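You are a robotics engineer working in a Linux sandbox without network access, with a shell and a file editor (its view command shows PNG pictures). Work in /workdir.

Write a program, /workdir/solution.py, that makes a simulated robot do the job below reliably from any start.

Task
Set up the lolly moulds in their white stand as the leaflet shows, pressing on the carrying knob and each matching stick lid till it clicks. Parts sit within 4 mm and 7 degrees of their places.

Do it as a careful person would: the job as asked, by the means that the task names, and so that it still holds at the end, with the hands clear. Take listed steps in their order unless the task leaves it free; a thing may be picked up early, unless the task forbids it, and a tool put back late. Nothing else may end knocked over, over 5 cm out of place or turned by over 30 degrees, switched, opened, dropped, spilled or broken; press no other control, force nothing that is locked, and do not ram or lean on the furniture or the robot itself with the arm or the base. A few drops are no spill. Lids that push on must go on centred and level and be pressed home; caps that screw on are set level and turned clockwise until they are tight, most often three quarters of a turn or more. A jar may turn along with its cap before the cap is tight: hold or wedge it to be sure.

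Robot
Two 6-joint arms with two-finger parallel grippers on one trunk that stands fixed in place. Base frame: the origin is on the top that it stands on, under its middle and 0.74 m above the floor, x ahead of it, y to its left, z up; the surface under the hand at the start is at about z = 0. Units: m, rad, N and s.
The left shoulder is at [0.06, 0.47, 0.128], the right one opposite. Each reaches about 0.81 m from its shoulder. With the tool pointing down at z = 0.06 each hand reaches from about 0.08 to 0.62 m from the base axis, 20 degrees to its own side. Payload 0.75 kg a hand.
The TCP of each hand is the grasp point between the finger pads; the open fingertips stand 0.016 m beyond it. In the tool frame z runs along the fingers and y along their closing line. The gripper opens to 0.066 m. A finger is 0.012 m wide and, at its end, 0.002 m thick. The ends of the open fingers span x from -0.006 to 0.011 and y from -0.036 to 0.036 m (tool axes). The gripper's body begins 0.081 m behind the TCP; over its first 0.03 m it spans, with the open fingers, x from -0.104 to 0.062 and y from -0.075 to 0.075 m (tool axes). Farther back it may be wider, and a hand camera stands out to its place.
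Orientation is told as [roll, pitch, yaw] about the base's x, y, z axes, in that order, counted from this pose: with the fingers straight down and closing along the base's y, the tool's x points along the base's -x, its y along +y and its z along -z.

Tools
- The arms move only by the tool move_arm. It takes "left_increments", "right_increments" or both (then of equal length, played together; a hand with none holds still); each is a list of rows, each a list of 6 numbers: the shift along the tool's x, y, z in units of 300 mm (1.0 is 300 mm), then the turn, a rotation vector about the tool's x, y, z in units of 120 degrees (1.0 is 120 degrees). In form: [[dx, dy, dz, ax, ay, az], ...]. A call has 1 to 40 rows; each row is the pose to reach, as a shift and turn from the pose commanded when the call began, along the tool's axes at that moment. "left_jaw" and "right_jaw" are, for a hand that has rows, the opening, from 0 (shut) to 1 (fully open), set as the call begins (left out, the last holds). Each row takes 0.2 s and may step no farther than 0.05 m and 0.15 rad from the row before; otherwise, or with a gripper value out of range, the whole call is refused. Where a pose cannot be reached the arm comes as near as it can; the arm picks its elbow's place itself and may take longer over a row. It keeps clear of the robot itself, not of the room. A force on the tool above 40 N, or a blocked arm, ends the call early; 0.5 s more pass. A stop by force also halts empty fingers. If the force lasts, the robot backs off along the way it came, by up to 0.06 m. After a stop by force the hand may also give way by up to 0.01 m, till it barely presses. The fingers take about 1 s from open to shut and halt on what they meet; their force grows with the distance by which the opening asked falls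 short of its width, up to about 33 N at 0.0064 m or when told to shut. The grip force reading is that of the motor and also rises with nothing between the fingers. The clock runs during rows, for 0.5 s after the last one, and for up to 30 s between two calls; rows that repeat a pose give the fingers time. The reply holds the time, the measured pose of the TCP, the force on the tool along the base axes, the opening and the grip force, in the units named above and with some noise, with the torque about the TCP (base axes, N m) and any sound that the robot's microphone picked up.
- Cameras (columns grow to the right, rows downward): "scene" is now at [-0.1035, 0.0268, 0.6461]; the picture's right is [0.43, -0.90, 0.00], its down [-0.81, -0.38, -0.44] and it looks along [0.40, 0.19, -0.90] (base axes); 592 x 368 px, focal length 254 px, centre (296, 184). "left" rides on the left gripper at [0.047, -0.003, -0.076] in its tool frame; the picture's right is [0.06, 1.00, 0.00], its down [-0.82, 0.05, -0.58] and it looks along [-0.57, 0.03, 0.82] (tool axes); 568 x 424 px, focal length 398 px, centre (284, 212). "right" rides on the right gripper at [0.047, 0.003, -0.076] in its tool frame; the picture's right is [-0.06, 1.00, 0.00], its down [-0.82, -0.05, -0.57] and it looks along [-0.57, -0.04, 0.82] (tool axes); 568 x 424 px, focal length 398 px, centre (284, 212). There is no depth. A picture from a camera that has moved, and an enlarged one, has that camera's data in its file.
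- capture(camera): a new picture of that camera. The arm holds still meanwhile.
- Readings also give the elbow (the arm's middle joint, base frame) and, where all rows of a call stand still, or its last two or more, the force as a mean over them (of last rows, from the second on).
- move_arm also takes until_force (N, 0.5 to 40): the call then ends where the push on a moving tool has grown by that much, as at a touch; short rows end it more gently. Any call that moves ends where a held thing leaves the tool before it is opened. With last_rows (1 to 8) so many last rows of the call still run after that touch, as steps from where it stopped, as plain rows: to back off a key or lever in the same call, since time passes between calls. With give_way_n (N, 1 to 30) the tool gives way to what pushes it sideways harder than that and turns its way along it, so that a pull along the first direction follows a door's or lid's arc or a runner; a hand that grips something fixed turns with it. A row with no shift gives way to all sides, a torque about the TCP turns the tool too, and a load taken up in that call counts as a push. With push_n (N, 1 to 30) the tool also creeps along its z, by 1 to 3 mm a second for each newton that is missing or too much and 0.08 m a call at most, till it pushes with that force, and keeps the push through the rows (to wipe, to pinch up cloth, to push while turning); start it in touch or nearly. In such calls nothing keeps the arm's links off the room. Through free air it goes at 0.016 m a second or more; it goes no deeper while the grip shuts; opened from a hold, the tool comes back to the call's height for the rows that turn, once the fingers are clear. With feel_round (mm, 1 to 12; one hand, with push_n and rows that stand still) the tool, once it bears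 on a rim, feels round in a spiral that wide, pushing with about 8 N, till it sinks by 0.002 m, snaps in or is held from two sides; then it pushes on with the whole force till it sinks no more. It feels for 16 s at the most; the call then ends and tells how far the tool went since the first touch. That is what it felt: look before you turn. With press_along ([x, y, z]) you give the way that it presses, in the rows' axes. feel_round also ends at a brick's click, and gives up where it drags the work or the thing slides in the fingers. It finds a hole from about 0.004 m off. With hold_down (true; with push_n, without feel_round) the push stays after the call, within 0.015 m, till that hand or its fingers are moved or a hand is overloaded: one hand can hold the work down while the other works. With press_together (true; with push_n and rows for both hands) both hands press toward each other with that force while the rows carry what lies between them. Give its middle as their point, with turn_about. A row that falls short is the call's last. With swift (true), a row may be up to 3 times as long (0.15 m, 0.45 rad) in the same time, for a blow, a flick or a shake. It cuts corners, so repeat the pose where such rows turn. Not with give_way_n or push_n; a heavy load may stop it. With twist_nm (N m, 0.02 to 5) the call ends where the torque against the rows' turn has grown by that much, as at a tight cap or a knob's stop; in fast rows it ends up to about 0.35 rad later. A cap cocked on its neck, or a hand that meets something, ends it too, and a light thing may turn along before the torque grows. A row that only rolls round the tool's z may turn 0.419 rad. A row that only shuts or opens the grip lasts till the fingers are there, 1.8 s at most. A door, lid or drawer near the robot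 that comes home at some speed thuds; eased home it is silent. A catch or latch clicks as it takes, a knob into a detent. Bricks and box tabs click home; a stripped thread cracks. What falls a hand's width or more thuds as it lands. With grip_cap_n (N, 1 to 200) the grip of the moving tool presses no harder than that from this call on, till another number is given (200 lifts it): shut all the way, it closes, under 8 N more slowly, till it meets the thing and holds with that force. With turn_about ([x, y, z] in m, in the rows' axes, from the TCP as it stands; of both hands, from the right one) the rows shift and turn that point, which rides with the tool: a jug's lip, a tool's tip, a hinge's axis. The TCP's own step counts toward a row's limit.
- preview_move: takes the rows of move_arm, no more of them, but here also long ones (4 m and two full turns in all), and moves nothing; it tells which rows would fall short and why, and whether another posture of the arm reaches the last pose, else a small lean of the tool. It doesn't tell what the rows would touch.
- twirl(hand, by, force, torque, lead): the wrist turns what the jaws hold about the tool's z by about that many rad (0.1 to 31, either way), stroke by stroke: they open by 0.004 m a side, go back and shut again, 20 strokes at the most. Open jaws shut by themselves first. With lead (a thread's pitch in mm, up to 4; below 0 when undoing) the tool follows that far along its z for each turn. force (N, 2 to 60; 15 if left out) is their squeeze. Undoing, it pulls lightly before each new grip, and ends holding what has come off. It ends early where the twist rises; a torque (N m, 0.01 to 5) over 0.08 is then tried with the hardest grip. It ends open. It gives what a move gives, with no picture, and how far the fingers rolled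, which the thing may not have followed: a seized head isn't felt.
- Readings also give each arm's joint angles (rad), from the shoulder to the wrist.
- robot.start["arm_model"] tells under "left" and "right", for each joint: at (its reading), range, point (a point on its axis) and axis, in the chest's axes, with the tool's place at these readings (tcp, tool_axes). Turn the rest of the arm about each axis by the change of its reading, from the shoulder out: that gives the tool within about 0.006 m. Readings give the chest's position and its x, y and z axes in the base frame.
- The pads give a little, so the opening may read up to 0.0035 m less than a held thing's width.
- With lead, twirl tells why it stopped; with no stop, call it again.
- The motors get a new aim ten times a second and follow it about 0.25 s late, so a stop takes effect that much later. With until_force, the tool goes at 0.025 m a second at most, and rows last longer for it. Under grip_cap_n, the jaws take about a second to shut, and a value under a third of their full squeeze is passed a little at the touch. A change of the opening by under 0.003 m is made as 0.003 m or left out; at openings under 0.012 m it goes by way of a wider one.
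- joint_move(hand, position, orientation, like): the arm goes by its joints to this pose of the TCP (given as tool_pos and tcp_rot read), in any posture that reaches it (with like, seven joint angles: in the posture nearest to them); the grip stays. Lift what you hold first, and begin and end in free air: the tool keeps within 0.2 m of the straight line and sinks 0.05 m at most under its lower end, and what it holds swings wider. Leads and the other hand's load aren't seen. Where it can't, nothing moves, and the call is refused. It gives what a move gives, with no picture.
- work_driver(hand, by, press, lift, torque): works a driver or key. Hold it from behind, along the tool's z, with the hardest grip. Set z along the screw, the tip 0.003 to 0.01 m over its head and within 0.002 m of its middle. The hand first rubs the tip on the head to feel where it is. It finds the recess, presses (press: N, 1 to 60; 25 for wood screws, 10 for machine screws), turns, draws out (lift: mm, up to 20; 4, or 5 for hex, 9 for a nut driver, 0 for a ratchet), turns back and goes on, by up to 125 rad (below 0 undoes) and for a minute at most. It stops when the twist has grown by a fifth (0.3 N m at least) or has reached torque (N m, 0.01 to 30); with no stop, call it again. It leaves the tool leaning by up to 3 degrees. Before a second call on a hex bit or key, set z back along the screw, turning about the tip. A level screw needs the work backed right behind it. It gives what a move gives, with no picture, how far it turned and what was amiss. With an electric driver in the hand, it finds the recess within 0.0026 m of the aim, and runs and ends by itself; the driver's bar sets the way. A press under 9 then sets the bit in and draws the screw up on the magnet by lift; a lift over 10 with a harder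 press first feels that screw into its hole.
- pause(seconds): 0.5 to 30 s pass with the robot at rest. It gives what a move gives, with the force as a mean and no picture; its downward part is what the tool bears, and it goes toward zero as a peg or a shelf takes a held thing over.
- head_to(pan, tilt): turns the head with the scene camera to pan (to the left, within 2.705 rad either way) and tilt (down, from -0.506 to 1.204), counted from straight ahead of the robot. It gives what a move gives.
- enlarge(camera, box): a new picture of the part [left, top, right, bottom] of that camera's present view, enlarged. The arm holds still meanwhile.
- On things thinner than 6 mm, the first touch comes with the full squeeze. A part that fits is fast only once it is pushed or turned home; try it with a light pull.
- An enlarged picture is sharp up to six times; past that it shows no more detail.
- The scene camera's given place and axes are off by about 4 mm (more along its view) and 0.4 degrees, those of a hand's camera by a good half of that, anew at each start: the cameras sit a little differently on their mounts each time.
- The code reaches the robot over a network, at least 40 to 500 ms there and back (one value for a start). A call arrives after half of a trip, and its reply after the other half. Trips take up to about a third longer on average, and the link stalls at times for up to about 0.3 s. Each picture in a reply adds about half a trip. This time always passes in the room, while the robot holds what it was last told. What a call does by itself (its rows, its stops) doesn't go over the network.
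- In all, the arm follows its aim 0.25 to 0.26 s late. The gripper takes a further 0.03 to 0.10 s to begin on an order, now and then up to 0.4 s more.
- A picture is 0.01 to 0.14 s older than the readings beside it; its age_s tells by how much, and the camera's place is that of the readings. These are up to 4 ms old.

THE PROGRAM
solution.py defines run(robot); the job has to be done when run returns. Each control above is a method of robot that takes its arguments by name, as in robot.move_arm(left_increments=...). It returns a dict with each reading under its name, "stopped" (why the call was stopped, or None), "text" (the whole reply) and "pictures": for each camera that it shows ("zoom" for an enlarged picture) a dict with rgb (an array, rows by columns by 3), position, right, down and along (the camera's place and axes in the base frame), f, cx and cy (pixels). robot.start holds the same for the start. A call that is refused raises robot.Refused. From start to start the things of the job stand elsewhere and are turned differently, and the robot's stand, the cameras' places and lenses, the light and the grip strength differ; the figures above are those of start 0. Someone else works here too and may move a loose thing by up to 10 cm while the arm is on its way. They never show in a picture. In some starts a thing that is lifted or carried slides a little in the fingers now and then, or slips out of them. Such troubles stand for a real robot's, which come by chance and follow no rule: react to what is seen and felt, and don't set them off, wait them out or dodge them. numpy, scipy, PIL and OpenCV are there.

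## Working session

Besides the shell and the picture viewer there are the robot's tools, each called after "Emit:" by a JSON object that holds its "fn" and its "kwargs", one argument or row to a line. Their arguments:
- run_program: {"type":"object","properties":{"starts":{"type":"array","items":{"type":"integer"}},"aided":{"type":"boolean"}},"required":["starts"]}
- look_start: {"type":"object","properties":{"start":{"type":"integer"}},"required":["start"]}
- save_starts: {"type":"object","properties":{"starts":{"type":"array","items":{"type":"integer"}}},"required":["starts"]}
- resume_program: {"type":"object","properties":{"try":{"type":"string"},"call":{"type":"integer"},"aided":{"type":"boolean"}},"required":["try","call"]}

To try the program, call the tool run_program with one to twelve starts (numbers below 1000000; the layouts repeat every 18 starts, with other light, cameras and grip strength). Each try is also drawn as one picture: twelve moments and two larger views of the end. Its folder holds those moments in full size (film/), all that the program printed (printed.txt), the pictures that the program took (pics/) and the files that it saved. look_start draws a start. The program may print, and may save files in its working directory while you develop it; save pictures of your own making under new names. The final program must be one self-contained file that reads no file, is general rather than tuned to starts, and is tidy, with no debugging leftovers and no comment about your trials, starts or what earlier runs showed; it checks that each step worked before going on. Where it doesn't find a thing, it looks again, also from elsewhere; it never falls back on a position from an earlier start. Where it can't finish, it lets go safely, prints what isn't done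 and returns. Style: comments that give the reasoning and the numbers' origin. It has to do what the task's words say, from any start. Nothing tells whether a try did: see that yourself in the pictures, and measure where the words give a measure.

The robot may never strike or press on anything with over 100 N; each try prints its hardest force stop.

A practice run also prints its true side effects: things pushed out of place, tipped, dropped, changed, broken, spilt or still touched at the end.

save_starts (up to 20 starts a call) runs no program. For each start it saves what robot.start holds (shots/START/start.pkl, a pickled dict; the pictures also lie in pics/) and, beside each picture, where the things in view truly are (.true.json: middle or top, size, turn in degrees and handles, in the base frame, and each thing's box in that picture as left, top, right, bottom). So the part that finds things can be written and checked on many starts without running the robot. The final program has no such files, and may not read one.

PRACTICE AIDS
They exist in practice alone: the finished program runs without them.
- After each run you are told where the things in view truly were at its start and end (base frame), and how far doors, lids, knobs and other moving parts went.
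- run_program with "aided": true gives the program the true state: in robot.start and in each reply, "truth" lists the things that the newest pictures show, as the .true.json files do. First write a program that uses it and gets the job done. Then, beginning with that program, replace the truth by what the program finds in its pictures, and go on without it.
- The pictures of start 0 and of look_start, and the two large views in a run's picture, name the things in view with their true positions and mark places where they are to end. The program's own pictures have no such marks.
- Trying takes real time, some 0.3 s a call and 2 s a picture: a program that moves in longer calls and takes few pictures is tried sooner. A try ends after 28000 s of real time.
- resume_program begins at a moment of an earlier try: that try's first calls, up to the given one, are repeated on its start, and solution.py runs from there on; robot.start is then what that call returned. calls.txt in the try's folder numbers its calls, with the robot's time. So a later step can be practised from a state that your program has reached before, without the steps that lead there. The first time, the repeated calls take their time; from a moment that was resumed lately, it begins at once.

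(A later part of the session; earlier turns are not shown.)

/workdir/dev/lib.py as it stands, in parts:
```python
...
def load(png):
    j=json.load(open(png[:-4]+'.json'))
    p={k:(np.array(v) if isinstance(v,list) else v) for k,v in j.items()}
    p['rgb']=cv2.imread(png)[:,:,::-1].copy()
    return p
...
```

```bash
cd /workdir && cat solution.py
```

```text
import itertools

import cv2
import numpy as np
from scipy.spatial import ConvexHull
from scipy.spatial.transform import Rotation

MM = 0.001
DEG = np.pi / 180
X, Y, Z = np.eye(3)


# --------------------------------------------------------------------------------------
# Poses: 4 x 4 matrices that take a thing's own axes into the base frame
# --------------------------------------------------------------------------------------

def pose(rotation=np.eye(3), place=(0, 0, 0)):
    T = np.eye(4)
    T[:3, :3], T[:3, 3] = rotation, place
    return T


def shift(x, y, z):
    return pose(place=(x, y, z))


def turn(axis, angle=1.0):
    return pose(cv2.Rodrigues(np.asarray(axis, float) * angle)[0])


def inv(T):
    return pose(T[:3, :3].T, -T[:3, :3].T @ T[:3, 3])


def carry(T, points):
    return np.asarray(points) @ T[:3, :3].T + T[:3, 3]


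def unit(v):
    return v / np.maximum(np.linalg.norm(v, axis=-1, keepdims=True), 1e-12)


def rotvec(R):
    return Rotation.from_matrix(R[:3, :3]).as_rotvec()


def nudged(T, step):
    """T shifted by step[:3] and turned about its own origin by step[3:] (base axes)."""
    return pose(turn(step[3:])[:3, :3] @ T[:3, :3], T[:3, 3] + step[:3])


def between(A, B):
    """The step that nudges A into B."""
    return np.r_[B[:3, 3] - A[:3, 3], rotvec(B[:3, :3] @ A[:3, :3].T)]


def apart(A, B):
    """Distance and angle between two poses."""
    step = between(A, B)
    return np.linalg.norm(step[:3]), np.linalg.norm(step[3:])


def angle_between(a, b):
    return np.arccos(np.clip(np.dot(unit(a), unit(b)), -1, 1))


def yaw_of(T):
    return np.arctan2(T[1, 0], T[0, 0])


# --------------------------------------------------------------------------------------
# Shapes: unions of convex solids, with points along their edges for the edge fitter
# --------------------------------------------------------------------------------------

def along_segment(a, b, spacing):
    count = max(1, int(round(np.linalg.norm(b - a) / spacing)))
    return a + np.outer((np.arange(count) + 0.5) / count, b - a)


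class Shape:
    """solids: point clouds, each standing for its convex hull. rims: (outline, depth) of
    level rims, anticlockwise about +z, that show as lines inside the silhouette. A depth is
    the thickness of the plate round a hole: where its wall shows, the lower edge is the sharp one."""

    def __init__(self, solids, rims=(), spacing=2 * MM):
        self.corners = [np.asarray(points, float) for points in solids]
        self.spacing = spacing
        self.planes, edges = [], []
        for points in self.corners:
            hull = ConvexHull(points)
            self.planes.append(np.unique(hull.equations.round(7), axis=0))
            for i, j in ((i, j) for i, row in enumerate(hull.neighbors) for j in row if i < j):
                n1, n2 = hull.equations[i, :3], hull.equations[j, :3]
                if n1 @ n2 < 0.99995:
                    a, b = points[np.intersect1d(hull.simplices[i], hull.simplices[j])]
                    if np.linalg.norm(b - a) > 0.3 * spacing:
                        edges += [(p, unit(b - a), n1, n2) for p in along_segment(a, b, spacing)]
        self.edges = np.array(edges)
        lines = [(p, unit(b - a), np.cross(Z, unit(b - a)), depth * Z)
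                 for rim, depth in rims for a, b in zip(rim, np.roll(rim, -1, 0))
                 if np.linalg.norm(b - a) > 0.3 * spacing for p in along_segment(a, b, spacing)]
        self.lines = np.array(lines).reshape(-1, 4, 3)
        everything = np.vstack(self.corners)
        self.middle = (everything.min(0) + everything.max(0)) / 2
        self.radius = np.linalg.norm(everything - self.middle, axis=1).max()

    def blocks(self, eye, points, reach=1.0, grow=0.0):
        """Which of the rays from the eye to the points (times reach) pass through the shape?"""
        hit = np.zeros(len(points), bool)
        rays = points - eye
        for planes in self.planes:
            start = planes[:, :3] @ eye + planes[:, 3] - grow
            slope = rays @ planes[:, :3].T
            cut = -start / np.where(np.abs(slope) < 1e-12, 1e-12, slope)
            enter = np.where(slope < 0, cut, 0).max(1)
            leave = np.where(slope >= 0, cut, reach).min(1)
            hit |= enter < np.minimum(leave, reach)
        return hit

    def distance(self, points):
        """Distance of points from the shape (a lower bound near corners; negative inside)."""
        return np.min([(points @ p[:, :3].T + p[:, 3]).max(-1) for p in self.planes], axis=0)

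    def outline(self, eye):
        """Points, tangents and outward directions of what an eye sees of the shape's edges,
        and which of them lie on the silhouette."""
        point, tangent, n1, n2 = self.edges.transpose(1, 0, 2)
        view = eye - point
        keep = ((n1 * view).sum(1) > 0) != ((n2 * view).sum(1) > 0)
        point, tangent, view = point[keep], tangent[keep], view[keep]
        out = unit(np.cross(tangent, view))
        out *= np.sign((out * (n1 + n2)[keep]).sum(1))[:, None]
        # A point is on the silhouette if a ray just beside it misses the whole shape.
        keep = ~self.blocks(eye, point + 0.7 * MM * out, reach=10.0)
        point, tangent, out = point[keep], tangent[keep], out[keep]
        on_silhouette = np.ones(len(point), bool)
        if len(self.lines):
            p, t, wall, depth = self.lines.transpose(1, 0, 2)
            o = unit(np.cross(t, eye - p))
            keep = ((unit(eye - p)[:, 2] > 0.15) & ~self.blocks(eye, p + 0.3 * MM * Z)
                    & self.blocks(eye, p + 0.7 * MM * o, reach=10.0)
                    & self.blocks(eye, p - 0.7 * MM * o, reach=10.0))
            p = p - depth * (((eye - p) * wall).sum(1) > 0)[:, None]
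            point, tangent = np.vstack([point, p[keep]]), np.vstack([tangent, t[keep]])
            out = np.vstack([out, o[keep]])
            on_silhouette = np.r_[on_silhouette, np.zeros(keep.sum(), bool)]
        return point, tangent, out, on_silhouette


def oblong(width, length, radius, z, facets=3, middle=(0, 0)):
    """A rectangle with rounded corners at height z, anticlockwise."""
    points = []
    for quarter, (sx, sy) in enumerate(((1, 1), (-1, 1), (-1, -1), (1, -1))):
        for k in range(facets + 1 if radius else 1):
            a = (quarter + k / facets) * np.pi / 2
            points.append((middle[0] + sx * (width / 2 - radius) + radius * np.cos(a),
                           middle[1] + sy * (length / 2 - radius) + radius * np.sin(a), z))
    return np.array(points)


def ring(radius, z, facets=24):
    a = np.arange(facets) * 2 * np.pi / facets
    return np.c_[radius * np.cos(a), radius * np.sin(a), np.full(facets, z)]


def box(xs, ys, zs):
    return np.array(list(itertools.product(xs, ys, zs)), float)


def blade(thickness, profile):
    """A flat piece, thin along x; profile lists (half width, z)."""
    return np.array([(sx * thickness / 2, sy * w, z) for w, z in profile
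                     for sx in (-1, 1) for sy in (-1, 1)])


# --------------------------------------------------------------------------------------
# Arm kinematics. Lengths and ranges are those of robot.start["arm_model"]; the six angles
# are waist, shoulder, elbow, forearm roll, wrist pitch, tool roll, all right-handed.
# --------------------------------------------------------------------------------------

SHOULDER = {"left": np.array([0.06, 0.47, 0.128]), "right": np.array([0.06, -0.47, 0.128])}
READING_SIGN = {"left": np.array([-1, 1, 1, -1, 1, -1]), "right": np.ones(6)}
UPPER_ARM, FOREARM, WRIST_TO_TCP = np.array([0.06, 0, 0.30]), 0.30, 0.20
LOWEST = np.array([-3.054, -1.815, 0.035, -3.054, -1.832, -3.054])
HIGHEST = np.array([3.054, 1.221, 3.106, 3.054, 2.199, 3.054])
TOOL_DOWN = np.diag([-1.0, 1.0, -1.0])


def about_y(a):
    c, s = np.cos(a), np.sin(a)
    return np.array([[c, 0, s], [0, 1, 0], [-s, 0, c]])


def about_z(a):
    c, s = np.cos(a), np.sin(a)
    return np.array([[c, -s, 0], [s, c, 0], [0, 0, 1]])


def chain(side, q):
    """The tool's pose, and a point and the direction of each joint's axis."""
    waist = about_z(q[0])
    elbow = SHOULDER[side] + waist @ about_y(q[1]) @ UPPER_ARM
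    forearm = waist @ about_y(q[1] + q[2])
    wrist = elbow + FOREARM * forearm[:, 2]
    hand = forearm @ about_z(q[3]) @ about_y(q[4])
    tool = pose(hand @ about_z(q[5]), wrist + WRIST_TO_TCP * hand[:, 2])
    return (tool, np.array([SHOULDER[side], SHOULDER[side], elbow, wrist, wrist, wrist]),
            np.array([Z, waist[:, 1], waist[:, 1], forearm[:, 2], hand[:, 1], hand[:, 2]]))


def jacobian(side, q):
    tool, points, axes = chain(side, q)
    return np.vstack([np.cross(axes, tool[:3, 3] - points).T, axes.T])


def solve_arm(side, T):
    """The angles for a tool pose, facing it with the elbow up and the wrist bent downwards
    (the one posture that this program uses), or None if it is too far or too near."""
    wrist = T[:3, 3] - WRIST_TO_TCP * T[:3, 2] - SHOULDER[side]
    upper, span = np.hypot(UPPER_ARM[0], UPPER_ARM[2]), np.sqrt(wrist @ wrist)
    cosine = (span ** 2 - upper ** 2 - FOREARM ** 2) / (2 * upper * FOREARM)
    if abs(cosine) >= 1:
        return None
    bend, offset = np.arccos(cosine), np.arctan2(UPPER_ARM[0], UPPER_ARM[2])
    waist = np.arctan2(wrist[1], wrist[0])
    shoulder = (np.arctan2(np.hypot(wrist[0], wrist[1]), wrist[2]) - offset
                - np.arctan2(FOREARM * np.sin(bend), upper + FOREARM * cosine))
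    R = (about_z(waist) @ about_y(shoulder + bend + offset)).T @ T[:3, :3]
    return np.array([waist, shoulder, bend + offset, np.arctan2(R[1, 2], R[0, 2]),
                     np.arccos(np.clip(R[2, 2], -1, 1)), np.arctan2(R[2, 1], -R[2, 0])])
import pickle
def rd(r,s): return pose(Rotation.from_euler('xyz',r[s+'_tcp_rot']).as_matrix()@TOOL_DOWN,r[s+'_tool_pos'])
class A:
    def __init__(s,robot,side): s.robot=robot; s.side=side; s.T=rd(robot.start,side); s.aim=s.T.copy(); s.qa=solve_arm(side,s.aim)
    def go(s,q,hold=0):
        ps=[chain(s.side,s.qa+(q-s.qa)*t)[0] for t in np.linspace(0,1,30)]
        n=int(max(1,np.ceil(max(max(apart(a,b)[0]/0.045,apart(a,b)[1]/0.14) for a,b in zip(ps,ps[1:]))*29)))
        rows=[]
        for k in range(1,n+1+hold):
            D=inv(s.aim)@chain(s.side,s.qa+(q-s.qa)*min(1,k/n))[0]; rows.append(list(np.r_[D[:3,3]/0.3,rotvec(D)/(120*DEG)]))
        r=s.robot.move_arm(**{s.side+'_increments':rows}); s.r=r
        if r['stopped']: print(r['stopped'])
        s.qa=q.copy(); s.aim=chain(s.side,q)[0]; s.T=rd(r,s.side); s.q=solve_arm(s.side,s.T)
def tool(side,p,yaw=0,tilt=0):
    az=np.arctan2(p[1]-SHOULDER[side][1],p[0]-0.06)
    return pose(about_z(az)@about_y(-tilt)@about_z(yaw)@TOOL_DOWN,p)
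def run(robot):
    L,R=A(robot,'left'),A(robot,'right')
    for a in (L,R):
        p=a.T[:3,3].copy(); p[2]=0.3; p[:2]=SHOULDER[a.side][:2]+unit(p[:2]-SHOULDER[a.side][:2])*0.3
        a.go(solve_arm(a.side,tool(a.side,p)))
        a.go(solve_arm(a.side,tool(a.side,[0.29,SHOULDER[a.side][1],0.33])))
    robot.head_to(pan=0.12,tilt=1.0)
    p=robot.capture(camera='scene')['pictures']['scene']
    P=np.array([[x,y,0] for x in (-0.03,0.7) for y in (-0.5,0.62)]+[[0.6,0,0.27]]); d=P-p['position']
    uv=np.c_[p['cx']+p['f']*(d@p['right'])/(d@p['along']),p['cy']+p['f']*(d@p['down'])/(d@p['along'])]
    lo=np.clip(uv.min(0),0,[592,368]); hi=np.clip(uv.max(0),0,[592,368]); print(lo,hi,p['f'])
    for l in (0,148,296):
        if l==148: continue
        for t in (0,184):
            z=robot.enlarge(camera='scene',box=[l,t,l+296,t+184])['pictures']['zoom']
    for a,pts in ((L,[([0.3,0.33,0.27],0,0),([0.36,0.12,0.27],1.0,0.1),([0.2,0.15,0.27],-1.2,0.0)]),(R,[([0.3,-0.3,0.29],0,0),([0.36,-0.1,0.29],-1.0,0.15),([0.2,-0.15,0.29],1.2,0.0)])):
        for pt,yaw,tilt in pts:
            a.go(solve_arm(a.side,tool(a.side,pt,yaw,tilt)),hold=1)
            robot.capture(camera=a.side)
        a.go(solve_arm(a.side,tool(a.side,[0.29,SHOULDER[a.side][1],0.33])))
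    if abs(robot.start['left_tool_pos'][1]-0.444)>0.001: return
    log=[]
    for pt,tilt in (([0.33,0.3,0.2],0),([0.35,0.0,0.2],0.3)):
        q0=solve_arm('left',tool('left',pt,0,tilt)); L.go(q0)
        x=0
        for st in [4]*7+[-3]*14+[1.5]*8+[4]*4+[0]*2:
            x+=st*1e-3; L.go(q0+x); log.append(np.r_[x,L.q-q0,L.r['left_force']])
    pickle.dump(np.array(log),open('fr.pkl','wb'))
```

```bash
cd /workdir && cat dev/sheet.py; ls runs/007_start0/pics | head -30; python3 - <<'E'
import json,glob
for s in range(18):
    seen={}
    for f in sorted(glob.glob(f'shots/{s}/pics/*.true.json')):
        j=json.load(open(f))
        L=j if isinstance(j,list) else j.get('things',j)
        for t in L: seen[t['name']]=t
    if s==0:
        for k,t in seen.items(): print(k,{a:b for a,b in t.items() if a not in('name','box')})
    def f(t): 
        c=t.get('centre',t.get('top')); return '(%.0f,%.0f;%.0f)'%(c[0]*100,c[1]*100,t.get('yaw',0))
    print(s,'ST',[f(t) for k,t in seen.items() if 'stand' in k],'K',[f(t) for k,t in seen.items() if 'knob' in k],'L',' '.join(f(t) for k,t in seen.items() if 'lid' in k),'M',' '.join(f(t) for k,t in seen.items() if 'mould' in k and 'lid' not in k and 'stand' not in k))
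E
```

```text
import sys
from PIL import Image, ImageDraw
def sheet(files,cols,out='tmp/a.png',scale=1.0,crop=None):
    ims=[Image.open(f).convert('RGB') for f in files]
    if crop: ims=[i.crop(crop) for i in ims]
    ims=[i.resize((int(i.width*scale),int(i.height*scale)),Image.LANCZOS) for i in ims]
    w=max(i.width for i in ims);h=max(i.height for i in ims)
    W=Image.new('RGB',(w*cols,h*((len(ims)+cols-1)//cols)))
    for k,(i,f) in enumerate(zip(ims,files)):
        ImageDraw.Draw(i).text((3,3),f.split('/')[-1][:-4],fill='yellow')
        W.paste(i,((k%cols)*w,(k//cols)*h))
    W.save(out)
if __name__=='__main__':
    sheet(sys.argv[3:],int(sys.argv[1]),scale=float(sys.argv[2]))
000_left.json
000_left.png
000_right.json
000_right.png
000_scene.json
000_scene.png
007_scene.json
007_scene.png
008_zoom.json
008_zoom.png
009_zoom.json
009_zoom.png
010_zoom.json
010_zoom.png
011_zoom.json
011_zoom.png
013_left.json
013_left.png
016_left.json
016_left.png
018_left.json
018_left.png
023_right.json
023_right.png
025_right.json
025_right.png
028_right.json
028_right.png
lolly stand {'centre': [0.334, 0.222, 0.032], 'size': [0.168, 0.156, 0.063], 'yaw': 6.0, 'tilt': 0, 'foot_top_z': [0.0, 0.063]}
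pink lolly mould {'centre': [0.426, 0.44, 0.043], 'size': [0.024, 0.048, 0.085], 'yaw': -177.0, 'tilt': 0, 'foot_top_z': [0.0, 0.085]}
yellow lolly mould {'centre': [0.212, 0.367, 0.043], 'size': [0.024, 0.048, 0.085], 'yaw': -15.0, 'tilt': 0, 'foot_top_z': [0.0, 0.085]}
teal lolly mould {'centre': [0.465, 0.232, 0.043], 'size': [0.024, 0.048, 0.085], 'yaw': -152.0, 'tilt': 0, 'foot_top_z': [0.0, 0.085]}
pink stick lid {'centre': [0.191, 0.124, 0.017], 'size': [0.03, 0.054, 0.104], 'yaw': -107.0, 'tilt': 102, 'foot_top_z': [-0.009, 0.042]}
yellow stick lid {'centre': [0.327, 0.09, 0.015], 'size': [0.03, 0.054, 0.104], 'yaw': -74.0, 'tilt': 91, 'foot_top_z': [-0.001, 0.031]}
teal stick lid {'centre': [0.228, -0.061, 0.017], 'size': [0.03, 0.054, 0.104], 'yaw': -132.0, 'tilt': 102, 'foot_top_z': [-0.009, 0.042]}
carrying knob {'centre': [0.453, 0.098, 0.014], 'size': [0.028, 0.028, 0.103], 'yaw': -172.0, 'tilt': 90, 'foot_top_z': [0.0, 0.028]}
press base {'centre': [0.353, -0.5, 0.02], 'size': [0.244, 0.112, 0.039], 'yaw': -90.0, 'tilt': 0, 'foot_top_z': [0.0, 0.039]}
guide post {'centre': [0.413, -0.302, 0.099], 'size': [0.02, 0.02, 0.169], 'yaw': -90.0, 'tilt': 0, 'foot_top_z': [0.014, 0.183]}
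0 ST ['(33,22;6)'] K ['(45,10;-172)'] L (19,12;-107) (33,9;-74) (23,-6;-132) M (43,44;-177) (21,37;-15) (46,23;-152)
1 ST ['(23,-4;91)'] K ['(8,-19;41)'] L (38,-12;166) (22,-30;23) (11,-11;-127) M (18,22;-81) (39,10;100) (2,22;-143)
2 ST ['(14,21;-83)'] K ['(34,11;108)'] L (19,-11;-36) (39,19;-142) (41,11;43) M (27,22;54) (29,54;20) (30,46;-54)
3 ST ['(28,-1;-82)'] K ['(14,-27;-158)'] L (10,-17;-61) (38,-29;-36) (28,-28;-79) M (6,28;164) (43,21;45) (31,41;57)
4 ST ['(35,17;-90)'] K ['(47,-20;-138)'] L (57,-14;-12) (15,-3;-104) (49,7;52) M (23,48;-66) (40,45;-107) (26,38;161)
5 ST ['(38,17;152)'] K ['(26,-11;-28)'] L (31,-20;83) (17,-8;65) (48,-11;39) M (32,35;105) (22,26;86) (24,41;-58)
6 ST ['(35,4;-37)'] K ['(14,0;8)'] L (33,-17;0) (22,-28;45) (43,-27;-9) M (29,20;-45) (18,10;-153) (25,27;-98)
7 ST ['(35,22;-90)'] K ['(24,-7;-70)'] L (19,15;-127) (42,-4;-157) (27,10;109) M (20,42;-107) (42,44;-59) (35,36;-174)
8 ST ['(32,15;-2)'] K ['(41,-28;123)'] L (6,-13;162) (30,-17;-97) (24,-3;16) M (12,-0;79) (19,22;92) (14,13;-94)
9 ST ['(37,-2;-173)'] K ['(27,-29;47)'] L (37,-29;-50) (16,2;-14) (32,-21;88) M (22,3;21) (43,16;-33) (16,29;-106)
10 ST ['(36,9;153)'] K ['(30,-23;48)'] L (33,-11;20) (12,-4;106) (46,-15;-52) M (40,28;-34) (33,29;-65) (56,26;-75)
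11 ST ['(11,16;172)'] K ['(38,-25;-103)'] L (45,-24;170) (25,-28;-35) (28,-11;-137) M (27,21;-54) (39,24;-37) (11,3;128)
12 ST ['(28,-2;96)'] K ['(20,-26;-65)'] L (12,-23;-26) (18,-31;168) (32,-35;-159) M (18,28;139) (42,1;77) (13,5;46)
13 ST ['(38,21;-156)'] K ['(28,-18;-18)'] L (33,-4;66) (19,-2;4) (46,-21;-140) M (42,40;-176) (27,41;-141) (16,11;26)
14 ST ['(22,15;-27)'] K ['(49,-19;-174)'] L (42,-14;167) (39,6;96) (23,-13;-13) M (37,12;-36) (38,36;-166) (64,43;-171)
15 ST ['(41,22;-174)'] K ['(36,-13;-93)'] L (45,-14;153) (50,5;-46) (25,-13;-139) M (33,36;-25) (17,26;-9) (40,39;-6)
16 ST ['(42,9;-172)'] K ['(9,-8;-103)'] L (26,-23;-142) (40,-3;91) (48,-6;65) M (19,6;-87) (49,22;-172) (43,29;121)
17 ST ['(39,10;88)'] K ['(40,-22;-58)'] L (16,3;143) (23,18;133) (40,-16;-103) M (34,25;-8) (46,38;-98) (26,26;-115)
```

View /workdir/start0/pics/000_scene.png

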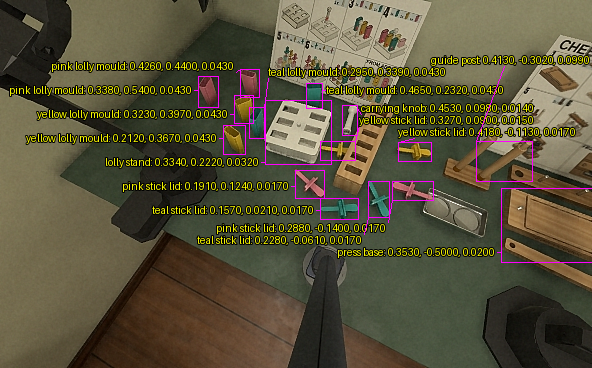

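```bash
cd /workdir && cat > dev/layouts.py <<'E'
import json,glob
def layout(s):
    seen={}
    for f in sorted(glob.glob(f'/workdir/shots/{s}/pics/*.true.json')):
        j=json.load(open(f))
        L=j if isinstance(j,list) else j.get('things',j)
        for t in L: seen[(t['name'],tuple(t.get('centre',t.get('top',[]))))]=t
    return list(seen.values())
if __name__=='__main__':
  import numpy as np
  SH={'L':np.array([.06,.47]),'R':np.array([.06,-.47])}
  for s in range(18):
    T=layout(s)
    def f(t):
        c=np.array(t['centre'][:2]); return '%.0f/%.0f'%(100*np.linalg.norm(c-SH['L']),100*np.linalg.norm(c-SH['R']))+('' if t['tilt'] in(0,90,102) else 't%d'%t['tilt'])
    print(s,'ST',*[f(t) for t in T if t['name']=='lolly stand'],'| K',*[f(t) for t in T if 'knob' in t['name']],'| L',' '.join(f(t) for t in T if 'stick lid' in t['name']),'| M',' '.join(f(t) for t in T if 'lolly mould' in t['name']))
E
python3 dev/layouts.py
```

```text
0 ST 37/74 | K 54/69 | L 65/40t103 68/51 46/50 56/44 46/62t91 37/61 | M 29/105 27/91 27/84 47/81 18/85 37/98
1 ST 54/46 | K 66/28 | L 85/35 90/25t103 74/22 58/36 79/23 68/47 | M 42/58 51/44 45/62 25/69 50/66 27/70
2 ST 27/69 | K 46/64t89 | L 65/52 62/47 44/51 50/68 44/74 59/38 | M 33/83 15/88 26/87 24/96 24/103 33/73
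3 ST 53/51 | K 74/22 | L 54/40 63/33 65/38 79/29 82/36 64/30 | M 31/71 54/63 48/47 25/91 45/77 19/75
4 ST 42/70 | K 78/49 | L 62/37 38/62 51/77 59/69 51/45 80/61 | M 52/106 39/86 26/76 22/87 35/98 17/96
5 ST 44/71 | K 62/41 | L 64/45 44/52 74/47 72/55 56/40 72/37t103 | M 52/103 34/96 36/87 18/90 27/75 29/86
6 ST 52/59 | K 48/48 | L 59/40 80/28 63/33 83/42 77/25 69/40 | M 43/87 30/84 24/74 28/77 39/58 35/71
7 ST 39/75 | K 57/43t89 | L 69/50 50/80 54/42 43/61 63/56 35/63 | M 22/79 27/72 30/105 31/88 36/98 15/90
8 ST 41/67 | K 83/40 | L 29/65 72/44t107 68/31 53/47 68/39t107 60/34 | M 15/84 34/89 31/82 35/61 28/70 47/47
9 ST 58/55 | K 79/28t89 | L 77/24 58/36 35/59 73/37t91 46/50 83/36 | M 22/72 15/79 44/65 21/76 49/73 47/52
10 ST 48/64 | K 74/34 | L 73/25 78/43 63/32 73/51 52/43 64/45 | M 30/69 39/59 27/78 54/88 33/80 39/82
11 ST 31/64 | K 79/39t89 | L 50/64 60/59 63/31 62/42t91 77/27 81/45 | M 42/59 57/41 39/86 45/50 41/78 33/71
12 ST 54/50 | K 75/25t89 | L 77/30 81/41 58/39 86/29 79/20 71/24 | M 37/67 27/68 29/79 43/52 59/60 22/76
13 ST 41/75 | K 69/36 | L 66/59t84 76/40 79/33 79/47 50/47 58/50 | M 18/78 29/66 45/56 37/59 22/91 37/94
14 ST 35/64 | K 79/52 | L 49/48 58/66 60/44t91 62/38 52/62 71/49 | M 35/83 38/95 39/76 58/107 33/89 47/67
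15 ST 43/78 | K 67/45 | L 46/53 31/67 31/73 63/39 60/68 72/51 | M 23/95 37/66 39/103 35/92 24/73 29/87
16 ST 52/66 | K 55/39 | L 35/66 78/42 52/49 68/59 61/56t94 73/31 | M 26/83 34/60 56/96 42/84 49/81 43/54
17 ST 50/66 | K 76/43t89 | L 70/34 73/53t91 60/37 71/46 33/67 45/51 | M 32/93 26/70 15/86 29/76 41/94 36/78
```

```bash
cd /workdir && cat dev/fing2.py | head -40; cat dev/handshape.py | head -30; cat runs/007_start0/pics/013_left.json; ls runs/007_start0; python3 - <<'E'
import pickle
s=pickle.load(open('shots/0/start.pkl','rb'))
print([k for k in s]); print({k:(v if k!='rgb' else v.shape) for k,v in s['pictures']['left'].items()})
E
```

```text
import sys; sys.path[:0]=['dev']
from lib import *
from scipy.spatial import cKDTree
def mk(v,gap):
    xa,xb,zt,t0,yb,xf,yo,xo,yi=v; xn=xo
    g=gap*500
    return Shape([np.array([(xa,s*(g+yi),zt),(xb,s*(g+yi),zt),(xa,s*(g+yi+t0),zt),(xb,s*(g+yi+t0),zt),(xn,s*(g+yb),-45),(xf,s*(g+yb),-45),(xo,s*(g+yo),-45),(xf,s*(g+yo),-45)])*MM for s in (-1,1)],spacing=1*MM)
V0=np.array([7,-4,16,1.6,3,-20,27,20,0.])
cams=[]
for s in range(18):
  st=pickle.load(open(f'shots/{s}/start.pkl','rb'))
  for side in ('left','right'):
    Tr=pose(Rotation.from_euler('xyz',st[side+'_tcp_rot']).as_matrix()@TOOL_DOWN,st[side+'_tool_pos'])
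    v=View(st['pictures'][side]); v.T=inv(Tr)@v.T
    c=dict(views=[(v,0.066)],d=np.zeros(3),s=s,side=side); cams.append(c)
    if s==15 and side=='right':
        for f,g in (('061',0.02),('064',0.04)):
            w=View(load(f'runs/005_start15/pics/{f}_right.png')); w.T=v.T; c['views'].append((w,g))
p=V0.copy(); n=len(p); prior=spread(2.4*MM,0.24*DEG)
for c in cams: c['T']=np.eye(4)
for it in range(16):
    H=np.diag(1/np.array([1,1,.3,.5,5,8,5,5,.3])**2); g=-H@(p-V0)
    shs={gap:[mk(p,gap)]+[mk(p+0.1*e,gap) for e in np.eye(n)] for gap in (0.066,0.04,0.02)}
    for c in cams:
        HH=np.zeros((n+6,n+6)); gg=np.zeros(n+6)
        reach=([6,5,4,3,3,2,2,1.5]+[1]*20)[it]*MM
        c['T']=fit([c['views'][0][0]],shs[0.066][0],c['T'],'black',prior,reaches=(reach,reach),about=np.eye(4)).T; T=c['T']
        for view,gap in c['views']:
            sh=shs[gap][0]
            found=find_edges(view,sh,T,'black',reach,())
            mis,J,w,_=edge_equations(view,T,found,0.4*reach)
            eye=carry(inv(T),view.eye); uv=view.project(carry(T,found[0])); dep=view.depth(carry(T,found[0]))
            K=[]
            for s2 in shs[gap][1:]:
                u2=view.project(carry(T,s2.outline(eye)[0])); dd,ii=cKDTree(u2).query(uv)
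                K.append(np.clip(((u2[ii]-uv)*found[1]).sum(1)*dep/view.f/0.1,-1.2*MM,1.2*MM)*(dd*dep/view.f<0.8*MM))
            w=w/(0.5*MM)**2*(5 if len(c['views'])>1 else 1)*(found[0][:,2]>-0.03); A=np.c_[np.array(K).T,J]; HH+=A.T@(A*w[:,None]); gg+=-A.T@(mis*w)
        c['rms']=np.sqrt((w*mis**2).sum()/w.sum())*1000
        HH[n:,n:]+=prior; gg[n:]-=prior@between(np.eye(4),T)
        S=HH[:n,n:]@np.linalg.inv(HH[n:,n:]); H+=HH[:n,:n]-S@HH[n:,:n]; g+=gg[:n]-S@gg[n:]
import sys; sys.path[:0]=['dev']
from lib import *
g=33
parts=[np.array([(7,s*g,16),(-4.5,s*g,16),(7,s*(g+2),16),(-4.5,s*(g+2),16),(21,s*(g+3),-45),(-21,s*(g+3),-45),(21,s*(g+27),-45),(-21,s*(g+27),-45)]) for s in (-1,1)]
parts+=[box((-27,27),(s*(g+3),s*(g+34)),(-81,-45)) for s in (-1,1)]
parts+=[box((-22,22),(-75,75),(-125,-81)),box((-25,25),(-22,22),(-175,-125)),box((-104,-25),(-23,23),(-150,-85)),box((36,62),(-12,12),(-97,-72))]
ims=[]
for n,(rpy,err) in zip(('003','006','008'),(([0,0,np.pi/2],[.5,3.9,-2.2]),([0,0,0],[1.9,1.7,-2.5]),([0,0,-np.pi/2],[.5,1.6,-2]))):
    v=View(load(f'runs/005_start15/pics/{n}_zoom.png'))
    T=pose(Rotation.from_euler('xyz',np.array(rpy)+[0.014,0,0]).as_matrix()@TOOL_DOWN,np.array([.25,.15,.2])+np.array(err)*MM)
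    im=(255*(canvas(v,1.5)/255.)**0.6).astype(np.uint8)
    for p in parts: draw(v,Shape([p*MM]),T,im)
    ims.append(im[:,100:730])
save(ims,3,'tmp/b.png')
{"position": [0.2588, 0.3521, 0.3476], "right": [0.4482, 0.8939, 0.0049], "down": [0.7236, -0.366, 0.5852], "along": [0.5249, -0.2589, -0.8109], "f": 398.4, "cx": 284.0, "cy": 212.0, "age_s": 0.109}calls.txt
film
film.png
fr.pkl
pics
printed.txt
solution.py
['stopped', 'text', 'time', 'left_tool_pos', 'left_tcp_rot', 'left_force', 'left_torque', 'left_finger_gap', 'left_grip_force', 'left_joint angles', 'left_elbow', 'right_tool_pos', 'right_tcp_rot', 'right_force', 'right_torque', 'right_finger_gap', 'right_grip_force', 'right_joint angles', 'right_elbow', 'chest position', 'chest axes', 'head pan, tilt', 'pictures', 'arm_model']
{'position': array([0.2513, 0.442 , 0.4364]), 'right': array([-0.0614,  0.9981,  0.002 ]), 'down': array([0.825 , 0.0496, 0.5629]), 'along': array([ 0.5618,  0.0362, -0.8265]), 'f': 398.4, 'cx': 284.0, 'cy': 212.0, 'age_s': 0.08, 'rgb': (424, 568, 3)}
```

```bash
cd /workdir && python3 dev/sheet.py 3 0.7 runs/007_start4/pics/0{13,16,18}_left.png runs/007_start4/pics/0{23,25,28}_right.png
```

```text
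Traceback (most recent call last):
  File "/workdir/dev/sheet.py", line 14, in <module>
    sheet(sys.argv[3:],int(sys.argv[1]),scale=float(sys.argv[2]))
    ~~~~~^^^^^^^^^^^^^^^^^^^^^^^^^^^^^^^^^^^^^^^^^^^^^^^^^^^^^^^^
  File "/workdir/dev/sheet.py", line 4, in sheet
    ims=[Image.open(f).convert('RGB') for f in files]
         ~~~~~~~~~~^^^
FileNotFoundError: [Errno 2] No such file or directory: 'runs/007_start4/pics/016_left.png'
```

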